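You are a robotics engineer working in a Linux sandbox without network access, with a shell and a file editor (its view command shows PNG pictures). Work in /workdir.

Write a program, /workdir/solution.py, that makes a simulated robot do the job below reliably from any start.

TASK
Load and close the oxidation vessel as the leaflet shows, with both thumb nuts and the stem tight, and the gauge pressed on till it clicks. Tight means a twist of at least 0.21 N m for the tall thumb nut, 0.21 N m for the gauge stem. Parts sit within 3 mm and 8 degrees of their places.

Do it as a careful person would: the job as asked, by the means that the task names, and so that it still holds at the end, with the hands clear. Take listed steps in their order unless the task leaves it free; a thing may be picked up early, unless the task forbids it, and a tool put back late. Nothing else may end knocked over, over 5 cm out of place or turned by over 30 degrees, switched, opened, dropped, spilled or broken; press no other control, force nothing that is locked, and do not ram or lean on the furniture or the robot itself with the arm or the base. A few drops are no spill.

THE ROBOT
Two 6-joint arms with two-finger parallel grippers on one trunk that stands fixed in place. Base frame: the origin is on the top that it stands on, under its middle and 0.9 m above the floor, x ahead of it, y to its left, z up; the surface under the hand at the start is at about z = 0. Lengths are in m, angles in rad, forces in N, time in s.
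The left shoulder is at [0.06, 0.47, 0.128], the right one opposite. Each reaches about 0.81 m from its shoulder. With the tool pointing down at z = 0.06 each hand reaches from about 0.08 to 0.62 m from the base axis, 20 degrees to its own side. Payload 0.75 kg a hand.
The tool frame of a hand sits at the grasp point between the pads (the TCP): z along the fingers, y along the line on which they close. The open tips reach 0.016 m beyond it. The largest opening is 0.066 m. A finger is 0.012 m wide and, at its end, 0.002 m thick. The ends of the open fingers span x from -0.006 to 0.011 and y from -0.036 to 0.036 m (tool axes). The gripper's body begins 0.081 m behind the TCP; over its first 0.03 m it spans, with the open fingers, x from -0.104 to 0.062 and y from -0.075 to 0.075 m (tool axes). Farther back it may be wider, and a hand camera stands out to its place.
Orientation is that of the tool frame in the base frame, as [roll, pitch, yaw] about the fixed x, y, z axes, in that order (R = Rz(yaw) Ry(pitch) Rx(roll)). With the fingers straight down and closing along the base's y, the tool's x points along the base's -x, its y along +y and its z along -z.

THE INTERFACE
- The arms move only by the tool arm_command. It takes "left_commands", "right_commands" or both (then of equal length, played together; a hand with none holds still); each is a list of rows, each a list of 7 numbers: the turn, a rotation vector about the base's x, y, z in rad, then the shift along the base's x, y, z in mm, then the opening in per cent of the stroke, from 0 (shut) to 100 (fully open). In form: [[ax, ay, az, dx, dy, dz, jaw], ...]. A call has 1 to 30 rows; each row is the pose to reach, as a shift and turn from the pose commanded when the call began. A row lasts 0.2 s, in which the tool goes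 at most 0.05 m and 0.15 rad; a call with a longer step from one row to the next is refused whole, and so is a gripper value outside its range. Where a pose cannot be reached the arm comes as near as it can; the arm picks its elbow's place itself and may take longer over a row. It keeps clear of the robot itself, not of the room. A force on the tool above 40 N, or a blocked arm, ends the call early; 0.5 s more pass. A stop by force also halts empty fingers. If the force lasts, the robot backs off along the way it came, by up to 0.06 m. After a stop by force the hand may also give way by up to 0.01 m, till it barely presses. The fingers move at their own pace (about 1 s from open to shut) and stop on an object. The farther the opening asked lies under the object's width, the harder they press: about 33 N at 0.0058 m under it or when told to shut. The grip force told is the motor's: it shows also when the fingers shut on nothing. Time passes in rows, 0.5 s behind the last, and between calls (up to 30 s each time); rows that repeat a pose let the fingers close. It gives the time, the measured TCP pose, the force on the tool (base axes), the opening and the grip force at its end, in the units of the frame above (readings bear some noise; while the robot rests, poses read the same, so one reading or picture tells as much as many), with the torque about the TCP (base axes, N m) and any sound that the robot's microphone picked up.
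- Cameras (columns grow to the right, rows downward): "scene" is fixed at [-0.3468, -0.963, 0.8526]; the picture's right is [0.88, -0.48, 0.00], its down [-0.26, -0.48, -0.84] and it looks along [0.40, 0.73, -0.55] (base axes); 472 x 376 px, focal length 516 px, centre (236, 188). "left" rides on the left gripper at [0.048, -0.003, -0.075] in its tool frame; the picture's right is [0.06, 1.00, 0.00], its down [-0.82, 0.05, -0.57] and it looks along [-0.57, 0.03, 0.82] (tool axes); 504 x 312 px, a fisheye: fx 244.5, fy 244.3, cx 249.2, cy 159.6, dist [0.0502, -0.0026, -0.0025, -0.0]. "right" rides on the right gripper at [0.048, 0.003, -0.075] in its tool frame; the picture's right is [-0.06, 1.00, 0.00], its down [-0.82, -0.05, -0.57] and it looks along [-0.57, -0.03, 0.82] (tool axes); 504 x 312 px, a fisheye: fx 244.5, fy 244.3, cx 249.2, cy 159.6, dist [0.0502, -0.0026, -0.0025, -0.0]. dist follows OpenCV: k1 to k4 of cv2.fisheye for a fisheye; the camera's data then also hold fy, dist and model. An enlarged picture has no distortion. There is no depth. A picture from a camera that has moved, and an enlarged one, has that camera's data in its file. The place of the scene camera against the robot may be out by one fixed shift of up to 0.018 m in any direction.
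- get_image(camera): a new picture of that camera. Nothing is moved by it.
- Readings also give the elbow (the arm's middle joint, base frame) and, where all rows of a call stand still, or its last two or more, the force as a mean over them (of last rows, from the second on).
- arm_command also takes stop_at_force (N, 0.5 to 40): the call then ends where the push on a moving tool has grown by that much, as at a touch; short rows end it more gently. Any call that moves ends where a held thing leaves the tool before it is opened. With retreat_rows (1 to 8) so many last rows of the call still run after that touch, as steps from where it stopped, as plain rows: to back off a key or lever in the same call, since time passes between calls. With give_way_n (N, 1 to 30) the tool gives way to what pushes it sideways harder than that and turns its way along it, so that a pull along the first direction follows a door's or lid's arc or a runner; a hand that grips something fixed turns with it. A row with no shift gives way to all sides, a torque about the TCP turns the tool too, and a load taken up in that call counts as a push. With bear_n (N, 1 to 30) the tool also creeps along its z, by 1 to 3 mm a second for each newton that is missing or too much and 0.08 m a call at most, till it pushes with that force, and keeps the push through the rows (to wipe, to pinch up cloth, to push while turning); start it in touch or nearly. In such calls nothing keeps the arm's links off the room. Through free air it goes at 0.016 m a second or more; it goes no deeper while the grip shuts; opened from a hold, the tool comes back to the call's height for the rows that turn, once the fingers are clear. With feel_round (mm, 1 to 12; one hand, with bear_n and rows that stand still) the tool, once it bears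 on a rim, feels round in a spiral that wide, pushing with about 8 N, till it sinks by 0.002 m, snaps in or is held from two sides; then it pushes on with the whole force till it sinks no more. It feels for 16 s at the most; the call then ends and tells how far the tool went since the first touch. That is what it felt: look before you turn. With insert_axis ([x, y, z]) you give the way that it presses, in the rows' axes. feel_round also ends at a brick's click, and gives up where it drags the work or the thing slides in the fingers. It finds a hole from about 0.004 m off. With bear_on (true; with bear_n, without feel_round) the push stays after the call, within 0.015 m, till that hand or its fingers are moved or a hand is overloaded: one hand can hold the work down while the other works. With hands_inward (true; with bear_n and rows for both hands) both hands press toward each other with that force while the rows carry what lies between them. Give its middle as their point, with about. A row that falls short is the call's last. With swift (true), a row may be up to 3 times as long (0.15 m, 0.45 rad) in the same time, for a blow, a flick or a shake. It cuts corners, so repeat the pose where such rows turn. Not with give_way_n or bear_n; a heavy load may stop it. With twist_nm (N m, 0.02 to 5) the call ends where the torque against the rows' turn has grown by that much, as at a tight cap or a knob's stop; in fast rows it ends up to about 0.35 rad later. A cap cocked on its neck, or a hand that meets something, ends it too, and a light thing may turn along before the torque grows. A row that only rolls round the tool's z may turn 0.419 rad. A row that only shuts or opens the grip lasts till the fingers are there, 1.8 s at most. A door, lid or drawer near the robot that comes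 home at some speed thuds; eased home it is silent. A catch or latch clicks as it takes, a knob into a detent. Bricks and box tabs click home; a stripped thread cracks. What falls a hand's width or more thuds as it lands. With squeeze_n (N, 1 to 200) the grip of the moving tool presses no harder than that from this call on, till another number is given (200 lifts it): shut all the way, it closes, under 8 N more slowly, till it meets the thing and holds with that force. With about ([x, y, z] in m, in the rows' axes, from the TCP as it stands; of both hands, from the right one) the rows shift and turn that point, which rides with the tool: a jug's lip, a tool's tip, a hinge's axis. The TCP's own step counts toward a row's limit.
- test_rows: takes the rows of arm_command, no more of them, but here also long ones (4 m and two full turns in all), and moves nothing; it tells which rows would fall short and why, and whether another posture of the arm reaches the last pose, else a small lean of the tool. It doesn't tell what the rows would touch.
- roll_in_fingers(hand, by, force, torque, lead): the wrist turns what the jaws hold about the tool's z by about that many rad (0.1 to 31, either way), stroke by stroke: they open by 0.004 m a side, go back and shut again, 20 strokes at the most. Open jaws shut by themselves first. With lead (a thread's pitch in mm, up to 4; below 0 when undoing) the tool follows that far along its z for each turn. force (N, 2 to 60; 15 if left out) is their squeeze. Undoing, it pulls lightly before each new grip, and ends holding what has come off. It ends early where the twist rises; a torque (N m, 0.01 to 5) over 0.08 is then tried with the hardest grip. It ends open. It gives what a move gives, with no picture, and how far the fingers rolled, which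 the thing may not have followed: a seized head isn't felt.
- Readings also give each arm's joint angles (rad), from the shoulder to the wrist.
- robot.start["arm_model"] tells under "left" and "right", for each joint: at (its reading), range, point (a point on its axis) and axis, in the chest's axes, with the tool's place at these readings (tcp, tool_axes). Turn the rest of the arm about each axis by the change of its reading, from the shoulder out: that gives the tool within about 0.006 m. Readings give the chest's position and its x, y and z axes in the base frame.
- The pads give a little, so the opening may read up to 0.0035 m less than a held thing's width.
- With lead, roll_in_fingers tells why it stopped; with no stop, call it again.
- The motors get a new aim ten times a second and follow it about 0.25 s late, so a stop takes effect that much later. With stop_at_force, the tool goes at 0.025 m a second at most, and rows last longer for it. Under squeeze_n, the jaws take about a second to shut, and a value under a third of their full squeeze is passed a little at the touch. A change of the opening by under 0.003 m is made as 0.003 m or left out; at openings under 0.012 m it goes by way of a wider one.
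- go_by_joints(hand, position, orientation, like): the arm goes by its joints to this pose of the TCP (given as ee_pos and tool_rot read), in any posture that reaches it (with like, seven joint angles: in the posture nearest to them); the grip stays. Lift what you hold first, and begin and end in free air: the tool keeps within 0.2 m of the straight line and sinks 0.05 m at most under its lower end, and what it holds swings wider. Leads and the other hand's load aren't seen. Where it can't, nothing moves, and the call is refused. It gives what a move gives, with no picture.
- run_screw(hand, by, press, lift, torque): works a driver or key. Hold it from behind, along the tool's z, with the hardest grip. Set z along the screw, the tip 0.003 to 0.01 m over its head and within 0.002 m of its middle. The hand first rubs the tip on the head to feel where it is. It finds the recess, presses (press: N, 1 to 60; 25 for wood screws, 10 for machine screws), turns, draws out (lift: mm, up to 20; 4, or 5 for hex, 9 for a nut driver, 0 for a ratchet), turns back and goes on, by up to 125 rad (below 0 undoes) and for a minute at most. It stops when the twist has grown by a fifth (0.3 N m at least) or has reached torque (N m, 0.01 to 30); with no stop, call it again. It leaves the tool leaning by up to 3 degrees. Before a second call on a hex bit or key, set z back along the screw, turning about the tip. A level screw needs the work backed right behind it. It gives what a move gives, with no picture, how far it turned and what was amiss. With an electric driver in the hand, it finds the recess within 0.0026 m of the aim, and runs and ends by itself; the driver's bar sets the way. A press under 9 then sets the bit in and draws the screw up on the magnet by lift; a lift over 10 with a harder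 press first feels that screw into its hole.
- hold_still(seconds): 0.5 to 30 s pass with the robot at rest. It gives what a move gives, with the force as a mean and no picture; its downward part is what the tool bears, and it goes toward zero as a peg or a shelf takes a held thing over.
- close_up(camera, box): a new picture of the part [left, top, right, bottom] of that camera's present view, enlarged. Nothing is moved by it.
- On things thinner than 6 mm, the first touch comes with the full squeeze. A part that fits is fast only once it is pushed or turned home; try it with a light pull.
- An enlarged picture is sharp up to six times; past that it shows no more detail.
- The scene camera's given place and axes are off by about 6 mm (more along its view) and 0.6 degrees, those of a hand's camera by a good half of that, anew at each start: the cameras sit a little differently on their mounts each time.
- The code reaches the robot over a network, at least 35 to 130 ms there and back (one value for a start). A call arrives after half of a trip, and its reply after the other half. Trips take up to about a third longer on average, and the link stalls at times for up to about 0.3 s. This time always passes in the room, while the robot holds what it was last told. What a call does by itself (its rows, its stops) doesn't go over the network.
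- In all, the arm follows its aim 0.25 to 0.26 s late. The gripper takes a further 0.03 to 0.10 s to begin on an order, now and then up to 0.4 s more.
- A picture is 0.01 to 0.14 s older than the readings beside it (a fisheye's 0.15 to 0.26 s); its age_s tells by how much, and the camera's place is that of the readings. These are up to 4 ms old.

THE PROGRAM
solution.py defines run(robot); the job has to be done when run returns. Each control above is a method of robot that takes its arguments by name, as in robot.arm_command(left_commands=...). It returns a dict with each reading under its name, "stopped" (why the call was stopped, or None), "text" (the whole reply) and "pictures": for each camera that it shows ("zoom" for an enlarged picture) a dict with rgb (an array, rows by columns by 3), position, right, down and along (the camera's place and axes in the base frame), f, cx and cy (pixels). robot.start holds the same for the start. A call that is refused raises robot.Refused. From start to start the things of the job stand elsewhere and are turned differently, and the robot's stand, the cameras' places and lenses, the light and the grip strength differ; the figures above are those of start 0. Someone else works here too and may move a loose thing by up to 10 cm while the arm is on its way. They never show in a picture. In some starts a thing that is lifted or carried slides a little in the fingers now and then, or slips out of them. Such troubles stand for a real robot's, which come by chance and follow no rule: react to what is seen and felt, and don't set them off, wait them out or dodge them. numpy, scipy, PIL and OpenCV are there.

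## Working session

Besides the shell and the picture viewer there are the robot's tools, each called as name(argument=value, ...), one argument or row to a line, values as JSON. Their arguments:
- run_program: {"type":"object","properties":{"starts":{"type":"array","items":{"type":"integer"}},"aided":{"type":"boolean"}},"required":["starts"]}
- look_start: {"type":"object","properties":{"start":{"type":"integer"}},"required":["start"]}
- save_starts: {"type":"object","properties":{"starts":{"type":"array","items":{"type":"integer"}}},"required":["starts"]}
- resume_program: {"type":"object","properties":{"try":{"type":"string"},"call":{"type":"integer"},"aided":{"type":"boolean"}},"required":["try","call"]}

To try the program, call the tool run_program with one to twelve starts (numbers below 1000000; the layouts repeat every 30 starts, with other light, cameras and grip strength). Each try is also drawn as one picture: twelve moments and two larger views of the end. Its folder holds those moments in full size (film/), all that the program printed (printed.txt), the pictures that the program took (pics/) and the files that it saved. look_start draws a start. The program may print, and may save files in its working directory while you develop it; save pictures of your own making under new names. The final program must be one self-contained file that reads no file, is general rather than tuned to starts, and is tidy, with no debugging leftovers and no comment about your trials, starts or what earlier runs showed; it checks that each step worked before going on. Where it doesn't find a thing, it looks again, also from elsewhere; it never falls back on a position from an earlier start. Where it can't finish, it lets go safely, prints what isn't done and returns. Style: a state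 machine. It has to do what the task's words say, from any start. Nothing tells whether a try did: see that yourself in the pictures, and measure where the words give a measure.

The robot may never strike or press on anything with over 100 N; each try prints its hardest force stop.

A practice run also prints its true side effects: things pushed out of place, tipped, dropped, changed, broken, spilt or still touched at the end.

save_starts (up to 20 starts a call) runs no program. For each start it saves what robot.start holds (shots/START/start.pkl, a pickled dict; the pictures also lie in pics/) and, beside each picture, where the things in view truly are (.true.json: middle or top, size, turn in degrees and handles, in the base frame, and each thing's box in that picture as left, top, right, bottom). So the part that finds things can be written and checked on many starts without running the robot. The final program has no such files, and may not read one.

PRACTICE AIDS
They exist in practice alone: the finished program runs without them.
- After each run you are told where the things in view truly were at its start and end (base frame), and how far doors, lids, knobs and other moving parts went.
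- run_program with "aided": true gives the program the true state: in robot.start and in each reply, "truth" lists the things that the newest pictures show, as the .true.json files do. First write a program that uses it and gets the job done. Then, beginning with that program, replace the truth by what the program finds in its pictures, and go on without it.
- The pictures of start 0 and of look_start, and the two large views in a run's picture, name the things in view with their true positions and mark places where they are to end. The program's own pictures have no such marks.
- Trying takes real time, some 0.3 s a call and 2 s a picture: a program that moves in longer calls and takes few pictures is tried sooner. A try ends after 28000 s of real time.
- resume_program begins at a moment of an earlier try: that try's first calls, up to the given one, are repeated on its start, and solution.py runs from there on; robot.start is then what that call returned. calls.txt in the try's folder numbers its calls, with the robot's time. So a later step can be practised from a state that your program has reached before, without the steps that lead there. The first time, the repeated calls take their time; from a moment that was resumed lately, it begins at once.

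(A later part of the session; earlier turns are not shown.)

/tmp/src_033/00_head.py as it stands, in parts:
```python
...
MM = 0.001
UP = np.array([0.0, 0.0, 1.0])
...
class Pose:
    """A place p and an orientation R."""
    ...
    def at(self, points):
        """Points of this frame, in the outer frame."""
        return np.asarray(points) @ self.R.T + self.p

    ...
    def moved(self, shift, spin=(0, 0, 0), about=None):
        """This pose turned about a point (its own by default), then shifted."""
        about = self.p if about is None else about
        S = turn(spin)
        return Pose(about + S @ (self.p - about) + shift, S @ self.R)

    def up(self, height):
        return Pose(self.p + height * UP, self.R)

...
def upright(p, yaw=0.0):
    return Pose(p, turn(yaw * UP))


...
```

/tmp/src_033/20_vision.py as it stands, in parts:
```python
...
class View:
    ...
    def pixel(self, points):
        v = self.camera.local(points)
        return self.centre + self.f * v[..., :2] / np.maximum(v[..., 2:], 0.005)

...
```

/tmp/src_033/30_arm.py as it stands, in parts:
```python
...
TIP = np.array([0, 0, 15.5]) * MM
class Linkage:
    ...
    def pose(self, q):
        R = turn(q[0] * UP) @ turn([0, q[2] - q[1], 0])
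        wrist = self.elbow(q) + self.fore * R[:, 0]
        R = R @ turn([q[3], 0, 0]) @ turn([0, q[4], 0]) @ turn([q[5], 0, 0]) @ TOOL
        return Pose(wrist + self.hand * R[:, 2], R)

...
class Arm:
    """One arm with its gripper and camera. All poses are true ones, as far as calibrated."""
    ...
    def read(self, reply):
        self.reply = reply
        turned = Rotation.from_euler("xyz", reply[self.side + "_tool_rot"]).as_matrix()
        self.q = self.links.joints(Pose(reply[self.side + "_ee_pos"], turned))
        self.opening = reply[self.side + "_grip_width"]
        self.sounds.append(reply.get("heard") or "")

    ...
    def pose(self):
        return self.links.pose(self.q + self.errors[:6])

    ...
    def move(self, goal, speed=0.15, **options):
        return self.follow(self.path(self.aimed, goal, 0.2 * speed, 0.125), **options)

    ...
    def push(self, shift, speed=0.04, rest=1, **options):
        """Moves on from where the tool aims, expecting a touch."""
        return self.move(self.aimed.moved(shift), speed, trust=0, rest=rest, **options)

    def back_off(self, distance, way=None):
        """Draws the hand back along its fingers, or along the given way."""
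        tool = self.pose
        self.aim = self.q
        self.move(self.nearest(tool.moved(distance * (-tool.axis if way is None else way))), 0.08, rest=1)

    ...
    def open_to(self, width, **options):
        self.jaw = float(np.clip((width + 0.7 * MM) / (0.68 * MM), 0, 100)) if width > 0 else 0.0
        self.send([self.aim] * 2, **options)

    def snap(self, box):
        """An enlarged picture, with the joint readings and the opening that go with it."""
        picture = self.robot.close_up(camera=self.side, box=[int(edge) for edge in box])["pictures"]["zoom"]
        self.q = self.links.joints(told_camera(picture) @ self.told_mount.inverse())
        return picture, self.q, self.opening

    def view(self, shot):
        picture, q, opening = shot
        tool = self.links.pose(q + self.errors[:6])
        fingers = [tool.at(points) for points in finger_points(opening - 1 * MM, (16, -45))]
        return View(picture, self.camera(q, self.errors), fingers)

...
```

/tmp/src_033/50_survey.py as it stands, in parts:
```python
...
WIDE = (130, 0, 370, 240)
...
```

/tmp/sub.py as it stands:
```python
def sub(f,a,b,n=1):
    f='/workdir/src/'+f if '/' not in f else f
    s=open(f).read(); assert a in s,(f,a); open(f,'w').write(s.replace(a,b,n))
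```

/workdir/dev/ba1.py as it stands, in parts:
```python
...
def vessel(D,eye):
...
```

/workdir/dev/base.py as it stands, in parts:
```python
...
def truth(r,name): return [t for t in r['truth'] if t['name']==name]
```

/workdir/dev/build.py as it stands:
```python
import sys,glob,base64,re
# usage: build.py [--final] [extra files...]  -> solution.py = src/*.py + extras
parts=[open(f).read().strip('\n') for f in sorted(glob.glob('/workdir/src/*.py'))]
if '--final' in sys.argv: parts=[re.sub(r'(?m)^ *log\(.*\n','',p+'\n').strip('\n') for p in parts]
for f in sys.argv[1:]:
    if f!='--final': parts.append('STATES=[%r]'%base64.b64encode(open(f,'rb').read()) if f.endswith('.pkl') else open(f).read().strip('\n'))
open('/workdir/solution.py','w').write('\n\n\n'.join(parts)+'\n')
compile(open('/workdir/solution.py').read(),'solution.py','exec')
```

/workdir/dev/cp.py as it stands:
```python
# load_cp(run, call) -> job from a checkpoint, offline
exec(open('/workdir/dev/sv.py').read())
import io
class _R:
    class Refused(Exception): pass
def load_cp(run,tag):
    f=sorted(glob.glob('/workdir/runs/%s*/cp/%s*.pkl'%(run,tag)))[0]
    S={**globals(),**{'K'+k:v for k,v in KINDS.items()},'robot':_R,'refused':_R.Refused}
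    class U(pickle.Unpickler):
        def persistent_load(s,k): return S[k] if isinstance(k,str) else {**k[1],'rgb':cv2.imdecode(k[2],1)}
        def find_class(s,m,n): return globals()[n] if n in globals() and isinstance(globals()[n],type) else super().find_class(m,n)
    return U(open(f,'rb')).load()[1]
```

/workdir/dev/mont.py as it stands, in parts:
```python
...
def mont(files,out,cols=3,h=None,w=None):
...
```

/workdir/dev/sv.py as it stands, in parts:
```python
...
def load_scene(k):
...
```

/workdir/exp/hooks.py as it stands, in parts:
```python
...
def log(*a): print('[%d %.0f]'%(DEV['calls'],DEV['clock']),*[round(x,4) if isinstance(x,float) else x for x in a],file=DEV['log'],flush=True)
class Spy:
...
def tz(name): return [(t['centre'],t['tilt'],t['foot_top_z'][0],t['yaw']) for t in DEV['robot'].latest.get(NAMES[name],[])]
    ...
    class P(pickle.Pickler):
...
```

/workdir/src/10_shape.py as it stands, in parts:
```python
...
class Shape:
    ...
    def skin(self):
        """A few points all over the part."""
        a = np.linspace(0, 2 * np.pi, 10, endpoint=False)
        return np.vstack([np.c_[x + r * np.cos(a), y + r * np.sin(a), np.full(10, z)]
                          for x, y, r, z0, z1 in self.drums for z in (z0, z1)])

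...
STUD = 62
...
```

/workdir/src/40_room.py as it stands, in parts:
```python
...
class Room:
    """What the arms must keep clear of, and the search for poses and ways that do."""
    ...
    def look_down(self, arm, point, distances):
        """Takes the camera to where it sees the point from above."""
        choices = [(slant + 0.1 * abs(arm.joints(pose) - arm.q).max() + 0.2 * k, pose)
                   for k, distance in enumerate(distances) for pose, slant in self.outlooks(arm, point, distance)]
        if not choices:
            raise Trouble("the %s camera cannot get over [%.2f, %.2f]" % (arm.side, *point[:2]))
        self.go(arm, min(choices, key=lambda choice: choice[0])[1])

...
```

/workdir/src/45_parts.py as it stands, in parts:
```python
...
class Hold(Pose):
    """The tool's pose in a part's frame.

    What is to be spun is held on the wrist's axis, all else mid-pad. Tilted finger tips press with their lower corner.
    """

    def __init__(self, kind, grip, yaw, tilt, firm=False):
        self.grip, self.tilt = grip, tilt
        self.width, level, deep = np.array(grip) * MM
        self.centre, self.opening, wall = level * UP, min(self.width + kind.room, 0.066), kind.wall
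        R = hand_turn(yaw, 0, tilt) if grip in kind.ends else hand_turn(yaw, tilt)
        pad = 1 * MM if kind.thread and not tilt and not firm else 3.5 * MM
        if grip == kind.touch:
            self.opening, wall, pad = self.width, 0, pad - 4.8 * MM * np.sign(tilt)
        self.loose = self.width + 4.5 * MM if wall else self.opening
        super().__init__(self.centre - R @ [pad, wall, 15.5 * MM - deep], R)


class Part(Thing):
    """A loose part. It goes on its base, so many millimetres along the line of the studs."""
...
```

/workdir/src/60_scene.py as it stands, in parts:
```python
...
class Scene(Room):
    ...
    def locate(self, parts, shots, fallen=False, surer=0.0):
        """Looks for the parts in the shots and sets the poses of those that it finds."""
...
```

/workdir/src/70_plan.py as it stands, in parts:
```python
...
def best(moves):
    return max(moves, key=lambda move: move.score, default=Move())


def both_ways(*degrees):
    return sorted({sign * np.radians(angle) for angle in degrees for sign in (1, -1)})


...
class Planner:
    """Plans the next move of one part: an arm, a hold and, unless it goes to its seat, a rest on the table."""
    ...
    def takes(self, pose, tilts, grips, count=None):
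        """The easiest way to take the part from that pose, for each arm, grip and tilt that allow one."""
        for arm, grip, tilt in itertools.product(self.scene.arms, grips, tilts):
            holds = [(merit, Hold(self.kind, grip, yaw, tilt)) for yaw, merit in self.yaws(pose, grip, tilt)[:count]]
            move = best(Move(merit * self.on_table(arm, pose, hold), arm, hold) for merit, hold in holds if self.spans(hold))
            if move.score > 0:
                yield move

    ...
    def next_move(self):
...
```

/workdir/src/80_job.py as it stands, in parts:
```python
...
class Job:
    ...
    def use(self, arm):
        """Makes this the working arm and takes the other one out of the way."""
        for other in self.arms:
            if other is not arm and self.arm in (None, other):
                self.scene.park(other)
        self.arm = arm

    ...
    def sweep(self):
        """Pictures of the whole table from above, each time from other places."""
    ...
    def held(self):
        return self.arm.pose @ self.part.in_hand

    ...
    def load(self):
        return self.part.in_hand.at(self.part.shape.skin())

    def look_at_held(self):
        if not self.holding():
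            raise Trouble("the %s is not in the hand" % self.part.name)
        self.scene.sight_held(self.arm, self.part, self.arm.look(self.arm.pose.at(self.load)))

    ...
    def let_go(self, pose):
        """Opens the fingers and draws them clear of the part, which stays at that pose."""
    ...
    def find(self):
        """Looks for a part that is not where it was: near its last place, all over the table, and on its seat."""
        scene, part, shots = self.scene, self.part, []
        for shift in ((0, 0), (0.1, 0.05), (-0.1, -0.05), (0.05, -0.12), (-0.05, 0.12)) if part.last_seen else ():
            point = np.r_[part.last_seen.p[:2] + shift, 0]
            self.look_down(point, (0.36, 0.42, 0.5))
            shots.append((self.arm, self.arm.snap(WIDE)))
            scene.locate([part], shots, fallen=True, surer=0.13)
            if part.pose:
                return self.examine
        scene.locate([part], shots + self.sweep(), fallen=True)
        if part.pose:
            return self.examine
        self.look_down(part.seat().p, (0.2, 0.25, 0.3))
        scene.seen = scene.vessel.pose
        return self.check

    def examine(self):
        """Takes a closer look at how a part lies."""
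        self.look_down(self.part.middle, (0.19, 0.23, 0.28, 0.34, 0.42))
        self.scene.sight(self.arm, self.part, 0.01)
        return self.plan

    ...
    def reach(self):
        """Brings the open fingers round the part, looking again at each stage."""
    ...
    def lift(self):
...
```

```bash
cd /workdir; export OMP_NUM_THREADS=1 OPENBLAS_NUM_THREADS=1; python3 - <<'E'
import pickle
for k in range(30):
    L=pickle.load(open('/workdir/cal/found%d.pkl'%k,'rb'))[3]
    out=[]
    for i,l in enumerate(L):
        if l[0]=='located' and l[1] in('liner','cover','spring'): out.append('%s %s'%(l[1],[float(x) for x in next(m[1] for m in L[i::-1] if 'candidates' in m[0])[:3]]))
    print(k,*out, [float(x) for x in L[-1][1]] if k==10 else '')
E
cat > /tmp/l10.py <<'E'
exec(open('/workdir/dev/sv.py').read())
sc=load_scene(10); t=sc.truth['glass liner'][0]; print(t['centre'],sc.vessel.pose.p); ims=[]
for a,s in sc.shots:
    v=a.view(s); px=v.pixel(np.array(t['centre']))
    if (abs(px-252)<252).all():
        im=v.rgb[:,:,::-1].copy(); cv2.circle(im,tuple(px.astype(int)),60,(0,0,255),1); ims.append(im)
mont(ims,'/workdir/view/m.png',3,w=450)
E
python3 /tmp/l10.py
```

```text
0 cover [0.65, 0.28, 0.19] spring [0.57, 0.23, 0.2] liner [0.45, 0.12, 0.12] 
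1 cover [0.63, 0.24, 0.14] spring [0.51, 0.25, 0.15] liner [0.38, 0.21, 0.11] 
2 cover [0.62, 0.22, 0.13] spring [0.55, 0.25, 0.23] liner [0.37, 0.16, 0.14] 
3 cover [0.63, 0.28, 0.15] spring [0.43, 0.2, 0.19] liner [0.37, 0.14, 0.13] 
4 cover [0.63, 0.22, 0.14] spring [0.48, 0.22, 0.22] liner [0.39, 0.13, 0.12] 
5 cover [0.63, 0.26, 0.15] spring [0.52, 0.2, 0.16] liner [0.36, 0.16, 0.14] 
6 cover [0.66, 0.23, 0.11] spring [0.5, 0.21, 0.16] liner [0.38, 0.13, 0.12] 
7 cover [0.6, 0.17, 0.13] spring [0.5, 0.27, 0.25] liner [0.38, 0.13, 0.1] 
8 cover [0.63, 0.27, 0.22] spring [0.59, 0.24, 0.18] liner [0.4, 0.11, 0.11] 
9 cover [0.56, 0.19, 0.17] spring [0.49, 0.25, 0.23] liner [0.26, 0.16, 0.13] 
10 cover [0.66, 0.18, 0.11] spring [0.58, 0.26, 0.24] [0.13, 0.13, 0.13, 0.13, 0.12, 0.11]
11 cover [0.63, 0.22, 0.14] spring [0.49, 0.31, 0.17] liner [0.44, 0.17, 0.17] 
12 cover [0.61, 0.24, 0.13] spring [0.55, 0.36, 0.21] liner [0.38, 0.17, 0.13] 
13 cover [0.65, 0.27, 0.13] spring [0.56, 0.26, 0.26] liner [0.36, 0.12, 0.12] 
14 cover [0.59, 0.19, 0.13] spring [0.38, 0.27, 0.16] liner [0.44, 0.24, 0.15] 
15 cover [0.64, 0.22, 0.12] spring [0.48, 0.32, 0.26] liner [0.36, 0.12, 0.11] 
16 cover [0.63, 0.25, 0.13] spring [0.52, 0.27, 0.24] liner [0.4, 0.17, 0.16] 
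17 cover [0.65, 0.25, 0.15] spring [0.53, 0.22, 0.18] liner [0.43, 0.15, 0.14] 
18 cover [0.67, 0.24, 0.16] spring [0.58, 0.25, 0.25] liner [0.4, 0.1, 0.1] 
19 cover [0.64, 0.25, 0.13] spring [0.59, 0.25, 0.24] liner [0.34, 0.14, 0.14] 
20 cover [0.62, 0.3, 0.14] spring [0.53, 0.21, 0.17] liner [0.34, 0.14, 0.11] 
21 cover [0.64, 0.28, 0.12] spring [0.63, 0.25, 0.25] liner [0.38, 0.17, 0.12] 
22 cover [0.64, 0.24, 0.19] spring [0.47, 0.23, 0.21] liner [0.3, 0.13, 0.12] 
23 cover [0.64, 0.29, 0.15] spring [0.47, 0.25, 0.24] liner [0.37, 0.12, 0.12] 
24 cover [0.58, 0.19, 0.13] spring [0.47, 0.27, 0.21] liner [0.29, 0.13, 0.12] 
25 cover [0.57, 0.19, 0.11] spring [0.55, 0.22, 0.16] liner [0.41, 0.19, 0.13] 
26 cover [0.61, 0.25, 0.2] spring [0.57, 0.2, 0.18] liner [0.33, 0.22, 0.12] 
27 cover [0.65, 0.18, 0.11] spring [0.53, 0.25, 0.24] liner [0.43, 0.12, 0.12] 
28 cover [0.62, 0.3, 0.2] spring [0.53, 0.18, 0.15] liner [0.33, 0.13, 0.13] 
29 cover [0.6, 0.25, 0.14] spring [0.61, 0.31, 0.17] liner [0.43, 0.11, 0.1] 
[0.554, 0.194, 0.042] [ 0.3403 -0.0305  0.    ]
```

View /workdir/view/m.png

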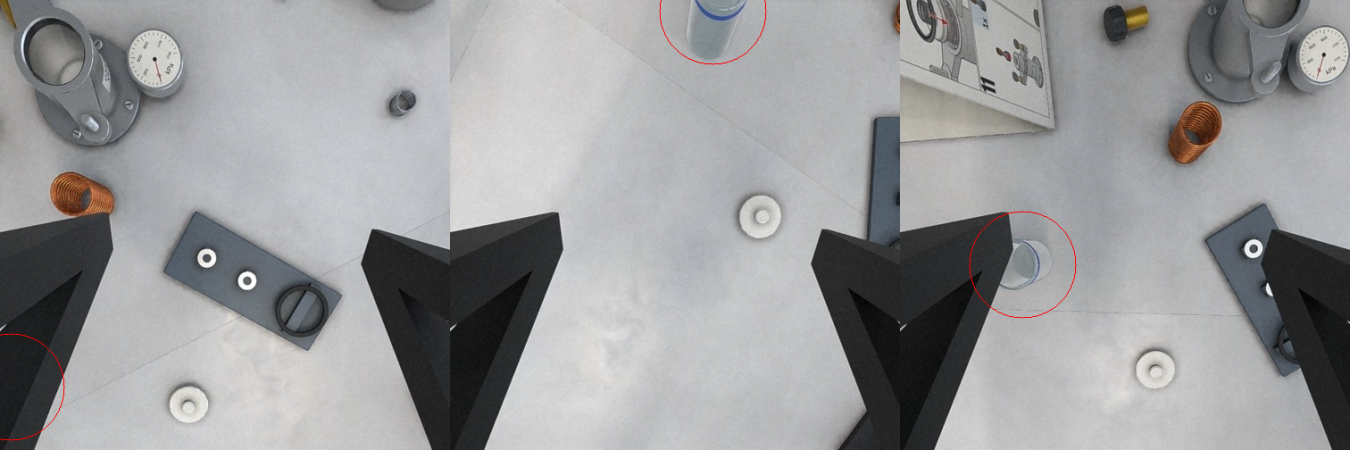

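```bash
cd /workdir; export OMP_NUM_THREADS=1 OPENBLAS_NUM_THREADS=1; grep -m3 -n "located liner\|STATE find" runs/031_start40/log.txt; python3 - <<'E'
exec(open('/tmp/sub.py').read())
sub('80_job.py','scene.locate([part], shots + self.sweep(), fallen=True)','scene.locate([part], shots + self.sweep(), fallen=bool(shots or part.failures))')
E
ls runs/033_start46/cp | grep gasket; grep -n "SKIP\|DROP" runs/033_start46/log.txt; grep "TRUTH find washer" runs/033_start46/log.txt | tail -2; tail -25 runs/033_start46/printed.txt | cut -c1-200
```

```text
48:[53 102] located liner 0.43 [0.55 0.19 0.04] 0.0
840:[665 1214] STATE find gauge right
854:[702 1279] STATE find gauge right
0610_plan_gasket.pkl
0611_reach_gasket.pkl
0620_lift_gasket.pkl
0623_carry_gasket.pkl
0626_recover_gasket.pkl
0629_find_gasket.pkl
0631_find_gasket.pkl
0631_plan_gasket.pkl
0631_recover_gasket.pkl
0633_find_gasket.pkl
0633_plan_gasket.pkl
0633_recover_gasket.pkl
0635_find_gasket.pkl
0635_plan_gasket.pkl
0635_recover_gasket.pkl
0637_give_up_gasket.pkl
0637_plan_gasket.pkl
0637_recover_gasket.pkl
124:[95 198] DROP coil [ 0.29 -0.03  0.13]
211:[182 353] DROP cover [ 0.33 -0.    0.12]
245:[195 378] SKIP cover
261:[207 403] DROP ring [0.21 0.09 0.11]
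298:[220 420] SKIP ring
328:[241 458] DROP head [ 0.35 -0.25  0.09]
394:[285 529] DROP washer [0.2  0.02 0.12]
432:[298 549] SKIP washer
450:[311 578] DROP washer [ 0.28 -0.09  0.13]
486:[324 599] SKIP washer
834:[624 1108] DROP gasket [ 0.22 -0.17  0.14]
872:[637 1126] SKIP gasket
913:[665 1184] DROP stem [ 0.36 -0.27  0.03]
1094:[819 1428] DROP gauge [ 0.09 -0.24  0.05]
[322 596] TRUTH find washer [([0.242, -0.091, 0.001], 0, 0.0, -111.0), ([0.203, 0.02, 0.001], 0, 0.0, -68.0)]
[324 599] TRUTH find washer [([0.242, -0.091, 0.001], 0, 0.0, -111.0), ([0.203, 0.02, 0.001], 0, 0.0, -68.0)]
carry: the left arm was stopped: let go for practice
plan: no arm can take the ring to its place
plan: no arm can take the ring to its place
plan: no arm can take the ring to its place
plan: no arm can take the ring to its place
reach: the head is not where it was
carry: the right arm was stopped: let go for practice
carry: the left arm was stopped: let go for practice
plan: no arm can take the washer to its place
plan: no arm can take the washer to its place
plan: no arm can take the washer to its place
plan: no arm can take the washer to its place
carry: the right arm was stopped: let go for practice
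plan: no arm can take the washer to its place
plan: no arm can take the washer to its place
plan: no arm can take the washer to its place
plan: no arm can take the washer to its place
carry: the right arm was stopped: let go for practice
plan: no arm can take the gasket to its place
plan: no arm can take the gasket to its place
plan: no arm can take the gasket to its place
plan: no arm can take the gasket to its place
set_down: the right arm was stopped: let go for practice
carry: the right arm was stopped: let go for practice
The vessel is loaded and closed.
```

```bash
cd /workdir; export OMP_NUM_THREADS=1 OPENBLAS_NUM_THREADS=1; cat > exp/e35.py <<'E'
def prepare(job):
    sc=job.scene; fresh=Room(job.arms)
    for b,f in zip(sc.boards,fresh.boards): b.shape=f.shape
    job.state=None
def afterwards(job):
    sc=job.scene; G=job.part
    W=Part('washer',sc.vessel,STUD); W.last_seen=upright([.242,-.091,0]); R=Part('ring',sc.vessel); R.last_seen=upright([.206,.088,0])
    sc.things+=[W,R]
    for part,variants in ((W,[(3,20,0),(3,20,0),(0,20,0),(3,8,0),(3,20,4),(7,20,0),(3,200,0)]),(G,[(3,20,0),(3,20,0),(3,8,0),(3,20,4)]),(R,[(3,12,0),(3,12,0),(3,12,4)])):
        job.part=part
        for depth,squeeze,bear in variants:
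            try:
                log('VARIANT',part.name,depth,squeeze,bear); part.failures=[]; part.in_hand=None
                if part.pose is None:
                    job.look_down(part.last_seen.p*[1,1,0],(.36,.42)); sc.locate([part],[(job.arm,job.arm.snap(WIDE))],fallen=True)
                job.examine()
                hold=None; P=Planner(sc,part,job.arm); job.move=best(P.takes(part.pose.up(-part.skin[:,2].min()),[0],part.kind.grips[-1:]))._replace(rest=None); job.use(job.move.arm)
                log('MOVE',job.move.score,job.move.arm.side)
                arm=job.arm; push=arm.push; arm.push=lambda *a,**k:None
                try: nxt=job.reach()
                finally: del arm.push
                if depth: arm.push(-depth*MM*UP)
                if bear: arm.bear(bear,4)
                log('DOWN',arm.pose.at(TIP)*1000,np.degrees(arm.pose.lean),part.pose.p*1000,arm.reply[arm.side+'_wrist_force'])
                spot=part.pose; part.kind.squeeze=squeeze; job.lift()
                here=arm.pose
                arm.move(here.moved([.0,.0,.04]),.15); arm.move(here.moved([-.04,.04,.05],[0,0,.5]),.15); arm.move(here,.15,rest=3)
                job.look_at_held(); log('RESULT held',arm.opening,part.in_hand.at(job.move.hold.centre)*1000,np.degrees(job.held.lean),tz(part.name))
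                arm.push((spot.p[2]-job.held.p[2]+.001)*UP); job.let_go(Pose([*job.held.p[:2],0]))
            except Trouble as e:
                log('RESULT fail',e,job.arm.opening,tz(part.name)); job.arm.open_to(.066,squeeze_n=200); job.arm.back_off(.04,UP); part.pose=None
E
python3 dev/build.py exp/hooks.py runs/033_start46/cp/0629_find_gasket.pkl exp/e35.py; echo ok
```

```text
ok
```

resume_program(
  try="033_start46",
  call=629,
  aided=true,
)

```text
start 46: the program crashed; ended at 1122 s after 4 calls; force stops 0; side effects: none; picture: runs/035_start46/film.png
truly, at the start (base frame, m): glass liner middle [0.359, 0.121, 0.042], turned 174.0 degrees; copper coil middle [0.23, 0.238, 0.037], turned 85.0 degrees; white liner cover middle [0.348, 0.017, 0.009], turned 133.0 degrees; hold-down spring middle [0.219, -0.035, 0.008], turned 55.0 degrees; black seal ring middle [0.116, 0.145, 0.018], turned -93.0 degrees; steel vessel head middle [0.306, -0.263, 0.025], turned 87.0 degrees; steel washer middle [0.112, 0.075, 0.017], turned -93.0 degrees; steel washer middle [0.109, 0.025, 0.017], turned -93.0 degrees; copper gasket middle [0.191, -0.253, 0.017], turned -92.0 degrees; tall thumb nut middle [0.413, -0.074, 0.012], turned -84.0 degrees; tall thumb nut middle [0.174, -0.328, 0.02], turned -32.0 degrees; gauge stem middle [0.259, -0.411, 0.012], turned 156.0 degrees; pressure gauge middle [0.1, -0.223, 0.02], turned 30.0 degrees; peg board middle [0.191, -0.241, 0.011], turned -92.0 degrees; leaflet middle [0.575, -0.055, 0.133], turned -83.0 degrees; rib board middle [0.113, 0.085, 0.008], turned -93.0 degrees
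truly, at the end (base frame, m): glass liner middle [0.29, -0.031, 0.062], turned -95.0 degrees; copper coil middle [0.29, -0.032, 0.061], turned 16.0 degrees; white liner cover middle [0.361, 0.046, 0.009], turned -169.0 degrees; hold-down spring middle [0.219, -0.035, 0.008], turned 55.0 degrees; black seal ring middle [0.206, 0.088, 0.002], turned -168.0 degrees; steel vessel head middle [0.291, -0.03, 0.113], turned 90.0 degrees; steel washer middle [0.242, -0.091, 0.001], turned -111.0 degrees; steel washer middle [0.203, 0.02, 0.001], turned -68.0 degrees; copper gasket middle [0.238, -0.178, 0.001], turned -33.0 degrees; tall thumb nut middle [0.29, 0.032, 0.122], turned -144.0 degrees; tall thumb nut middle [0.29, -0.092, 0.122], turned 7.0 degrees; gauge stem middle [0.259, -0.411, 0.012], turned 156.0 degrees; pressure gauge middle [0.1, -0.223, 0.02], turned 30.0 degrees; peg board middle [0.192, -0.242, 0.011], turned -92.0 degrees; rib board middle [0.112, 0.088, 0.008], turned -93.0 degrees; leaflet middle [0.575, -0.055, 0.133], turned -83.0 degrees
Traceback (most recent call last):
  File "solution.py", line 1984, in run
    if 'afterwards' in globals(): afterwards(job)
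                                  ~~~~~~~~~~^^^^^
  File "solution.py", line 2005, in afterwards
    job.examine()
    ~~~~~~~~~~~^^
  File "solution.py", line 1969, in watched
    try: nxt=state(self)
             ~~~~~^^^^^^
  File "solution.py", line 1648, in examine
    self.scene.sight(self.arm, self.part, 0.01)
    ~~~~~~~~~~~~~~~~^^^^^^^^^^^^^^^^^^^^^^^^^^^
  File "solution.py", line 1233, in sight
    found = fit_anyhow(view, part.shape, guess, close, [guess] + rests, loose, others)
  File "solution.py", line 448, in fit_anyhow
    found = fit(view, shape, [guess], stiffness, others)
  File "solution.py", line 1939, in fit
    pickle.dump(dict(png=cv2.imencode('.jpg',view.rgb,[1,95])[1],f=view.f,centre=view.centre,free=np.packbits(view.free),camera=P(view.camera),shape=shape_name(shape),bodies=shape.bodies,guesses=[P(g) for g in guesses],stiffness=stiffness,others=[(o.bodies,P(p)) for o,p in others],pose=P(f.pose),quality=f.quality,truth=DEV['robot'].latest,state=DEV['job'].state.__name__),open('fits/%s.pkl'%nm,'wb'))
                                                                                                                                                                                                                                                                                                                                                           ^^^^^^^^^^^^^^^^^^^^^^^^^
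AttributeError: 'NoneType' object has no attribute '__name__'. Did you mean: '__ne__'?
```

```bash
cd /workdir; sed -i 's/    sc=job.scene; G=job.part/    sc=job.scene; G=job.part; job.state=job.examine/' exp/e35.py; python3 dev/build.py exp/hooks.py runs/033_start46/cp/0629_find_gasket.pkl exp/e35.py
```

```text
(no output)
```

resume_program(
  try="033_start46",
  call=629,
  aided=true,
)

```text
start 46: the program crashed; ended at 1126 s after 5 calls; force stops 0; side effects: none; picture: runs/036_start46/film.png
truly, at the start (base frame, m): glass liner middle [0.359, 0.121, 0.042], turned 174.0 degrees; copper coil middle [0.23, 0.238, 0.037], turned 85.0 degrees; white liner cover middle [0.348, 0.017, 0.009], turned 133.0 degrees; hold-down spring middle [0.219, -0.035, 0.008], turned 55.0 degrees; black seal ring middle [0.116, 0.145, 0.018], turned -93.0 degrees; steel vessel head middle [0.306, -0.263, 0.025], turned 87.0 degrees; steel washer middle [0.112, 0.075, 0.017], turned -93.0 degrees; steel washer middle [0.109, 0.025, 0.017], turned -93.0 degrees; copper gasket middle [0.191, -0.253, 0.017], turned -92.0 degrees; tall thumb nut middle [0.413, -0.074, 0.012], turned -84.0 degrees; tall thumb nut middle [0.174, -0.328, 0.02], turned -32.0 degrees; gauge stem middle [0.259, -0.411, 0.012], turned 156.0 degrees; pressure gauge middle [0.1, -0.223, 0.02], turned 30.0 degrees; peg board middle [0.191, -0.241, 0.011], turned -92.0 degrees; leaflet middle [0.575, -0.055, 0.133], turned -83.0 degrees; rib board middle [0.113, 0.085, 0.008], turned -93.0 degrees
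truly, at the end (base frame, m): white liner cover middle [0.361, 0.046, 0.009], turned -169.0 degrees; hold-down spring middle [0.219, -0.035, 0.008], turned 55.0 degrees; black seal ring middle [0.206, 0.088, 0.002], turned -168.0 degrees; steel vessel head middle [0.291, -0.03, 0.113], turned 90.0 degrees; steel washer middle [0.242, -0.091, 0.001], turned -111.0 degrees; steel washer middle [0.203, 0.02, 0.001], turned -68.0 degrees; copper gasket middle [0.238, -0.178, 0.001], turned -33.0 degrees; tall thumb nut middle [0.29, 0.032, 0.122], turned -144.0 degrees; tall thumb nut middle [0.29, -0.092, 0.122], turned 7.0 degrees; gauge stem middle [0.259, -0.411, 0.012], turned 156.0 degrees; pressure gauge middle [0.1, -0.223, 0.02], turned 30.0 degrees; steel ball pot middle [0.307, -0.652, 0.016], turned -78.0 degrees; black ball cup middle [0.2, -0.65, 0.006], turned -90.0 degrees; peg board middle [0.192, -0.242, 0.011], turned -92.0 degrees; bronze thrust disc middle [0.2, -0.75, 0.005], turned -90.0 degrees; computer mouse middle [0.03, 0.628, 0.019], turned -95.0 degrees
Traceback (most recent call last):
  File "solution.py", line 1984, in run
    if 'afterwards' in globals(): afterwards(job)
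                                  ~~~~~~~~~~^^^^^
  File "solution.py", line 2007, in afterwards
    log('MOVE',job.move.score,job.move.arm.side)
                              ^^^^^^^^^^^^^^^^^
AttributeError: 'NoneType' object has no attribute 'side'
```

```bash
cd /workdir; W=170 dev/lg 036_start46 0 9999 "approach| f[0-9]|STATE|TRUTH|candid|grasp miss|NOTE"
```

```text
[629 1115] VARIANT washer 3 20 0
[631 1118] located washer 0.74 [0.2 0.02 0. ] 0.0
```

```bash
cd /workdir; export OMP_NUM_THREADS=1 OPENBLAS_NUM_THREADS=1; cat > /tmp/fl.py <<'E'
exec(open('/workdir/dev/cp.py').read())
import re
for d in sorted(glob.glob('/workdir/runs/033_*')):
    cps=sorted(os.listdir(d+'/cp')); last=-99
    for c in cps:
        m=re.match(r'(\d+)_plan_(washer|gasket|ring)',c)
        if not m or not any(x.startswith('%04d_find'%k) for x in cps for k in range(int(m[1])-8,int(m[1]))): continue
        if int(m[1])-last<12: last=int(m[1]); continue
        last=int(m[1])
        job=load_cp(d.split('/')[-1],c[:-4]); sc=job.scene; p=job.part
        if p.pose is None: continue
        for b,f in zip(sc.boards,Room(job.arms).boards): b.shape=f.shape
        t0=time.time(); mv=Planner(sc,p,job.arm).next_move()
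        print(d[-2:],c,(p.pose.p*1000).round(),'from vessel %.0f'%(1000*np.linalg.norm((p.pose.p-sc.vessel.pose.p)[:2])),'score %.2f'%mv.score,mv.hold and (mv.hold.grip,np.degrees(mv.hold.tilt).round()),mv.rest and 'rest','%.0fs'%(time.time()-t0),flush=True)
E
python3 /tmp/fl.py
```

```text
38 0254_plan_ring.pkl [194. 185.   6.] from vessel 259 score 0.41 ((5.7, 2, 1.5), np.float64(0.0)) None 0s
38 0350_plan_washer.pkl [130.  99.   7.] from vessel 248 score 0.49 ((20, 1, 1), np.float64(0.0)) None 1s
38 0374_plan_washer.pkl [149. 126.   9.] from vessel 247 score 0.28 ((20, 1, 1), np.float64(15.0)) None 1s
41 0175_plan_ring.pkl [142. 217.   5.] from vessel 314 score 0.36 ((5.7, 2, 1.5), np.float64(-15.0)) None 0s
41 0231_plan_washer.pkl [346.  49.  -2.] from vessel 80 score 0.09 ((20, 1, 1), np.float64(-15.0)) None 0s
41 0259_plan_washer.pkl [ 317. -104.    6.] from vessel 76 score 0.19 ((20, 1, 1), np.float64(-15.0)) None 1s
41 0671_plan_gasket.pkl [ 267. -116.   -3.] from vessel 110 score 0.44 ((24, 1, 1), np.float64(-30.0)) None 1s
42 0263_plan_washer.pkl [119. 251.   8.] from vessel 287 score 0.44 ((20, 1, 1), np.float64(0.0)) None 1s
42 0281_plan_washer.pkl [122. 236.   8.] from vessel 273 score 0.46 ((20, 1, 1), np.float64(0.0)) None 1s
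42 0311_plan_washer.pkl [123. 211.   8.] from vessel 254 score 0.22 ((20, 1, 1), np.float64(15.0)) None 0s
43 0300_plan_washer.pkl [231. 188.  14.] from vessel 117 score 0.20 ((20, 1, 1), np.float64(0.0)) rest 8s
43 0363_plan_washer.pkl [234. 184.   8.] from vessel 113 score 0.22 ((20, 1, 1), np.float64(15.0)) None 1s
45 0220_plan_washer.pkl [386. 137.  -2.] from vessel 78 score 0.17 ((20, 1, 1), np.float64(15.0)) None 0s
46 0195_plan_ring.pkl [113. 146.  16.] from vessel 247 score 0.83 ((5.7, 2, 1.5), np.float64(0.0)) None 0s
46 0214_plan_ring.pkl [203.  87.  -0.] from vessel 143 score 0.44 ((5.7, 2, 1.5), np.float64(0.0)) None 1s
46 0292_plan_washer.pkl [200.  20.  -2.] from vessel 100 score 0.19 ((20, 1, 1), np.float64(15.0)) None 1s
46 0318_plan_washer.pkl [200.  22.  -1.] from vessel 101 score 0.32 ((20, 1, 1), np.float64(0.0)) None 1s
46 0631_plan_gasket.pkl [ 232. -178.   -3.] from vessel 157 score 0.52 ((24, 1, 1), np.float64(0.0)) None 0s
50 0459_plan_washer.pkl [312.  69.  -2.] from vessel 104 score 0.22 ((20, 1, 1), np.float64(15.0)) None 1s
51 0320_plan_ring.pkl [285. 224.  10.] from vessel 201 score 0.43 ((5.7, 2, 1.5), np.float64(0.0)) None 0s
51 0509_plan_washer.pkl [286. 177.  17.] from vessel 154 score 0.20 ((20, 1, 3.5), np.float64(0.0)) None 0s
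51 1024_plan_gasket.pkl [ 132. -126.   -3.] from vessel 212 score 0.00 None None 1s
53 0188_plan_ring.pkl [244. 337.  14.] from vessel 286 score 0.93 ((5.7, 2, 1.5), np.float64(0.0)) None 0s
53 0208_plan_ring.pkl [268. 313.   2.] from vessel 256 score 0.43 ((5.7, 2, 1.5), np.float64(0.0)) None 0s
53 0284_plan_washer.pkl [296. 198.  -2.] from vessel 138 score 0.51 ((20, 1, 1), np.float64(0.0)) None 0s
54 0153_plan_ring.pkl [241.  59.  -1.] from vessel 134 score 0.40 ((5.7, 2, 1.5), np.float64(0.0)) None 1s
54 0250_plan_washer.pkl [418.  19.  15.] from vessel 94 score 0.20 ((20, 1, 3.5), np.float64(-45.0)) None 0s
54 0337_plan_washer.pkl [423.   6.  -2.] from vessel 92 score 0.08 ((20, 1, 1), np.float64(20.0)) rest 5s
```

```bash
cd /workdir; export OMP_NUM_THREADS=1 OPENBLAS_NUM_THREADS=1; python3 - <<'E'
exec(open('/tmp/sub.py').read())
sub('45_parts.py','''        if grip == kind.touch:
            self.opening, wall, pad = self.width, 0, pad - 4.8 * MM * np.sign(tilt)
''','''        if grip == kind.touch:
            self.opening, wall, pad = self.width, 0, pad - 4.8 * MM * np.sign(tilt)
        elif deep < 2 * MM:
            pad -= 2.8 * MM * np.sign(tilt)
''')
sub('45_parts.py','''    What is to be spun is held on the wrist's axis, all else mid-pad. Tilted finger tips press with their lower corner.
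''','''    What is to be spun is held on the wrist's axis, all else mid-pad. Tilted finger tips work with their lower corner.
''')
s=open('/workdir/exp/e35.py').read()
a=s.index('    for part,variants in'); b=s.index('            try:')
s=s[:a]+'''    for part,variants in ((G,[(3,20,0,0),(3,20,0,0),(0,20,0,0),(3,8,0,0),(3,20,4,0),(7,20,0,0),(3,20,0,15),(3,20,0,30)]),(W,[(3,20,0,15),(3,20,0,15),(3,8,0,15),(3,20,4,15),(3,20,0,0),(3,20,0,0)]),(R,[(3,12,0,0),(3,12,0,0),(3,12,0,15)])):
        job.part=part
        for depth,squeeze,bear,tilt in variants:
'''+s[b:]
s=s.replace("depth,squeeze,bear); part","depth,squeeze,bear,tilt); part").replace("[0],part.kind.grips[-1:]))._replace(rest=None); job.use(job.move.arm)","both_ways(tilt),part.kind.grips[-1:]))._replace(rest=None)\n                if job.move.arm is None: log('NO MOVE'); continue\n                job.use(job.move.arm)").replace("job.move.arm.side)","job.move.arm.side,np.degrees(job.move.hold.tilt))").replace('[.242,-.091,0]','[.203,.02,0]').replace("except Trouble as e:","except Exception as e:")
open('/workdir/exp/e35.py','w').write(s)
E
cat exp/e35.py | sed -n 8,22p; python3 dev/build.py exp/hooks.py runs/033_start46/cp/0629_find_gasket.pkl exp/e35.py
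```

```text
    sc.things+=[W,R]
    for part,variants in ((G,[(3,20,0,0),(3,20,0,0),(0,20,0,0),(3,8,0,0),(3,20,4,0),(7,20,0,0),(3,20,0,15),(3,20,0,30)]),(W,[(3,20,0,15),(3,20,0,15),(3,8,0,15),(3,20,4,15),(3,20,0,0),(3,20,0,0)]),(R,[(3,12,0,0),(3,12,0,0),(3,12,0,15)])):
        job.part=part
        for depth,squeeze,bear,tilt in variants:
            try:
                log('VARIANT',part.name,depth,squeeze,bear,tilt); part.failures=[]; part.in_hand=None
                if part.pose is None:
                    job.look_down(part.last_seen.p*[1,1,0],(.36,.42)); sc.locate([part],[(job.arm,job.arm.snap(WIDE))],fallen=True)
                job.examine()
                hold=None; P=Planner(sc,part,job.arm); job.move=best(P.takes(part.pose.up(-part.skin[:,2].min()),both_ways(tilt),part.kind.grips[-1:]))._replace(rest=None)
                if job.move.arm is None: log('NO MOVE'); continue
                job.use(job.move.arm)
                log('MOVE',job.move.score,job.move.arm.side,np.degrees(job.move.hold.tilt))
                arm=job.arm; push=arm.push; arm.push=lambda *a,**k:None
                try: nxt=job.reach()
```

resume_program(
  try="033_start46",
  call=629,
  aided=true,
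)

```text
start 46: the program ran to its end; ended at 1214 s after 81 calls; force stops 0; side effects: none; picture: runs/037_start46/film.png
truly, at the start (base frame, m): glass liner middle [0.359, 0.121, 0.042], turned 174.0 degrees; copper coil middle [0.23, 0.238, 0.037], turned 85.0 degrees; white liner cover middle [0.348, 0.017, 0.009], turned 133.0 degrees; hold-down spring middle [0.219, -0.035, 0.008], turned 55.0 degrees; black seal ring middle [0.116, 0.145, 0.018], turned -93.0 degrees; steel vessel head middle [0.306, -0.263, 0.025], turned 87.0 degrees; steel washer middle [0.112, 0.075, 0.017], turned -93.0 degrees; steel washer middle [0.109, 0.025, 0.017], turned -93.0 degrees; copper gasket middle [0.191, -0.253, 0.017], turned -92.0 degrees; tall thumb nut middle [0.413, -0.074, 0.012], turned -84.0 degrees; tall thumb nut middle [0.174, -0.328, 0.02], turned -32.0 degrees; gauge stem middle [0.259, -0.411, 0.012], turned 156.0 degrees; pressure gauge middle [0.1, -0.223, 0.02], turned 30.0 degrees; peg board middle [0.191, -0.241, 0.011], turned -92.0 degrees; leaflet middle [0.575, -0.055, 0.133], turned -83.0 degrees; rib board middle [0.113, 0.085, 0.008], turned -93.0 degrees
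truly, at the end (base frame, m): white liner cover middle [0.361, 0.046, 0.009], turned -169.0 degrees; hold-down spring middle [0.219, -0.035, 0.008], turned 55.0 degrees; black seal ring middle [0.206, 0.088, 0.002], turned -168.0 degrees; steel vessel head middle [0.291, -0.03, 0.113], turned 90.0 degrees; steel washer middle [0.242, -0.091, 0.001], turned -111.0 degrees; steel washer middle [0.203, 0.02, 0.001], turned -68.0 degrees; copper gasket middle [0.238, -0.178, 0.001], turned -33.0 degrees; tall thumb nut middle [0.29, 0.032, 0.122], turned -144.0 degrees; tall thumb nut middle [0.29, -0.092, 0.122], turned 7.0 degrees; gauge stem middle [0.259, -0.411, 0.012], turned 156.0 degrees; pressure gauge middle [0.1, -0.223, 0.02], turned 30.0 degrees; rib board middle [0.112, 0.088, 0.008], turned -93.0 degrees; steel ball pot middle [0.307, -0.652, 0.016], turned -78.0 degrees; peg board middle [0.192, -0.242, 0.011], turned -92.0 degrees; leaflet middle [0.575, -0.055, 0.133], turned -83.0 degrees; black ball cup middle [0.2, -0.65, 0.006], turned -90.0 degrees
```

```bash
cd /workdir; W=150 dev/lg 037_start46 0 9999 "approach| f[0-9]|STATE|TRUTH|candid|grasp miss|NOTE|located"
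```

```text
[629 1115] VARIANT gasket 3 20 0 0
[633 1120] MOVE 0.4413 right 0.0
[633 1120] RESULT fail Can't get local object 'afterwards.<locals>.<lambda>' 0.065 [([0.238, -0.178, 0.001], 0, 0.0, -33.0)]
[635 1122] VARIANT gasket 3 20 0 0
[639 1127] MOVE 0.4415 right 0.0
[639 1127] RESULT fail Can't get local object 'afterwards.<locals>.<lambda>' 0.065 [([0.238, -0.178, 0.001], 0, 0.0, -33.0)]
[641 1129] VARIANT gasket 0 20 0 0
[645 1133] MOVE 0.4439 right 0.0
[645 1133] RESULT fail Can't get local object 'afterwards.<locals>.<lambda>' 0.065 [([0.238, -0.178, 0.001], 0, 0.0, -33.0)]
[647 1136] VARIANT gasket 3 8 0 0
[651 1140] MOVE 0.4415 right 0.0
[651 1140] RESULT fail Can't get local object 'afterwards.<locals>.<lambda>' 0.065 [([0.238, -0.178, 0.001], 0, 0.0, -33.0)]
[653 1142] VARIANT gasket 3 20 4 0
[657 1146] MOVE 0.4422 right 0.0
[657 1146] RESULT fail Can't get local object 'afterwards.<locals>.<lambda>' 0.065 [([0.238, -0.178, 0.001], 0, 0.0, -33.0)]
[659 1148] VARIANT gasket 7 20 0 0
[663 1152] MOVE 0.4412 right 0.0
[663 1152] RESULT fail Can't get local object 'afterwards.<locals>.<lambda>' 0.065 [([0.238, -0.178, 0.001], 0, 0.0, -33.0)]
[665 1155] VARIANT gasket 3 20 0 15
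[669 1159] MOVE 0.3348 right 15.0
[669 1159] RESULT fail Can't get local object 'afterwards.<locals>.<lambda>' 0.065 [([0.238, -0.178, 0.001], 0, 0.0, -33.0)]
[671 1161] VARIANT gasket 3 20 0 30
[675 1165] MOVE 0.2878 right 30.0
[675 1165] RESULT fail Can't get local object 'afterwards.<locals>.<lambda>' 0.065 [([0.238, -0.178, 0.001], 0, 0.0, -33.0)]
[677 1168] VARIANT washer 3 20 0 15
[681 1173] NO MOVE
[681 1173] VARIANT washer 3 20 0 15
[683 1176] NO MOVE
[683 1176] VARIANT washer 3 8 0 15
[685 1181] NO MOVE
[685 1181] VARIANT washer 3 20 4 15
[687 1183] NO MOVE
[687 1183] VARIANT washer 3 20 0 0
[689 1185] NO MOVE
[689 1185] VARIANT washer 3 20 0 0
[691 1187] NO MOVE
[691 1187] VARIANT ring 3 12 0 0
[696 1198] MOVE 0.6365 left 0.0
[696 1198] RESULT fail Can't get local object 'afterwards.<locals>.<lambda>' 0.0643 [([0.206, 0.088, 0.002], 0, 0.0, -168.0)]
[698 1201] VARIANT ring 3 12 0 0
[702 1205] MOVE 0.6325 left 0.0
[702 1205] RESULT fail Can't get local object 'afterwards.<locals>.<lambda>' 0.0643 [([0.206, 0.088, 0.002], 0, 0.0, -168.0)]
[704 1207] VARIANT ring 3 12 0 15
[708 1211] MOVE 0.529 left 15.0
[708 1211] RESULT fail Can't get local object 'afterwards.<locals>.<lambda>' 0.0643 [([0.206, 0.088, 0.002], 0, 0.0, -168.0)]
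```

```bash
cd /workdir; python3 - <<'E'
s=open('/workdir/exp/e35.py').read()
s=s.replace("push=arm.push; arm.push=lambda *a,**k:None","push=Arm.push; Arm.push=lambda *a,**k:None").replace("finally: del arm.push","finally: Arm.push=push").replace("(W,[(3,20,0,15),(3,20,0,15),(3,8,0,15),(3,20,4,15),(3,20,0,0),(3,20,0,0)])","(W,[(3,20,0,30),(3,20,0,30),(3,8,0,30),(3,20,4,30),(3,20,0,45)])")
open('/workdir/exp/e35.py','w').write(s)
E
python3 dev/build.py exp/hooks.py runs/033_start46/cp/0629_find_gasket.pkl exp/e35.py
```

```text
(no output)
```

resume_program(
  try="033_start46",
  call=629,
  aided=true,
)

```text
start 46: the program ran to its end; ended at 1481 s after 266 calls; force stops 1, the hardest at 56 N; side effects: none; picture: runs/038_start46/film.png
truly, at the start (base frame, m): glass liner middle [0.359, 0.121, 0.042], turned 174.0 degrees; copper coil middle [0.23, 0.238, 0.037], turned 85.0 degrees; white liner cover middle [0.348, 0.017, 0.009], turned 133.0 degrees; hold-down spring middle [0.219, -0.035, 0.008], turned 55.0 degrees; black seal ring middle [0.116, 0.145, 0.018], turned -93.0 degrees; steel vessel head middle [0.306, -0.263, 0.025], turned 87.0 degrees; steel washer middle [0.112, 0.075, 0.017], turned -93.0 degrees; steel washer middle [0.109, 0.025, 0.017], turned -93.0 degrees; copper gasket middle [0.191, -0.253, 0.017], turned -92.0 degrees; tall thumb nut middle [0.413, -0.074, 0.012], turned -84.0 degrees; tall thumb nut middle [0.174, -0.328, 0.02], turned -32.0 degrees; gauge stem middle [0.259, -0.411, 0.012], turned 156.0 degrees; pressure gauge middle [0.1, -0.223, 0.02], turned 30.0 degrees; peg board middle [0.191, -0.241, 0.011], turned -92.0 degrees; leaflet middle [0.575, -0.055, 0.133], turned -83.0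 degrees; rib board middle [0.113, 0.085, 0.008], turned -93.0 degrees
truly, at the end (base frame, m): white liner cover middle [0.361, 0.046, 0.009], turned -169.0 degrees; hold-down spring middle [0.219, -0.035, 0.008], turned 55.0 degrees; black seal ring middle [0.202, 0.101, 0.002], turned -172.0 degrees; steel vessel head middle [0.291, -0.03, 0.113], turned 90.0 degrees; steel washer middle [0.242, -0.091, 0.001], turned -111.0 degrees; steel washer middle [0.203, 0.02, 0.001], turned -68.0 degrees; copper gasket middle [0.21, -0.147, 0.009], turned 0.0 degrees; tall thumb nut middle [0.29, 0.032, 0.122], turned -144.0 degrees; tall thumb nut middle [0.29, -0.092, 0.122], turned 8.0 degrees; gauge stem middle [0.259, -0.411, 0.012], turned 156.0 degrees; pressure gauge middle [0.1, -0.223, 0.02], turned 30.0 degrees; rib board middle [0.112, 0.088, 0.008], turned -93.0 degrees; steel ball pot middle [0.307, -0.652, 0.016], turned -78.0 degrees; peg board middle [0.192, -0.242, 0.011], turned -92.0 degrees; black ball cup middle [0.2, -0.65, 0.006], turned -90.0 degrees; leaflet middle [0.575, -0.055, 0.133], turned -83.0 degrees
```

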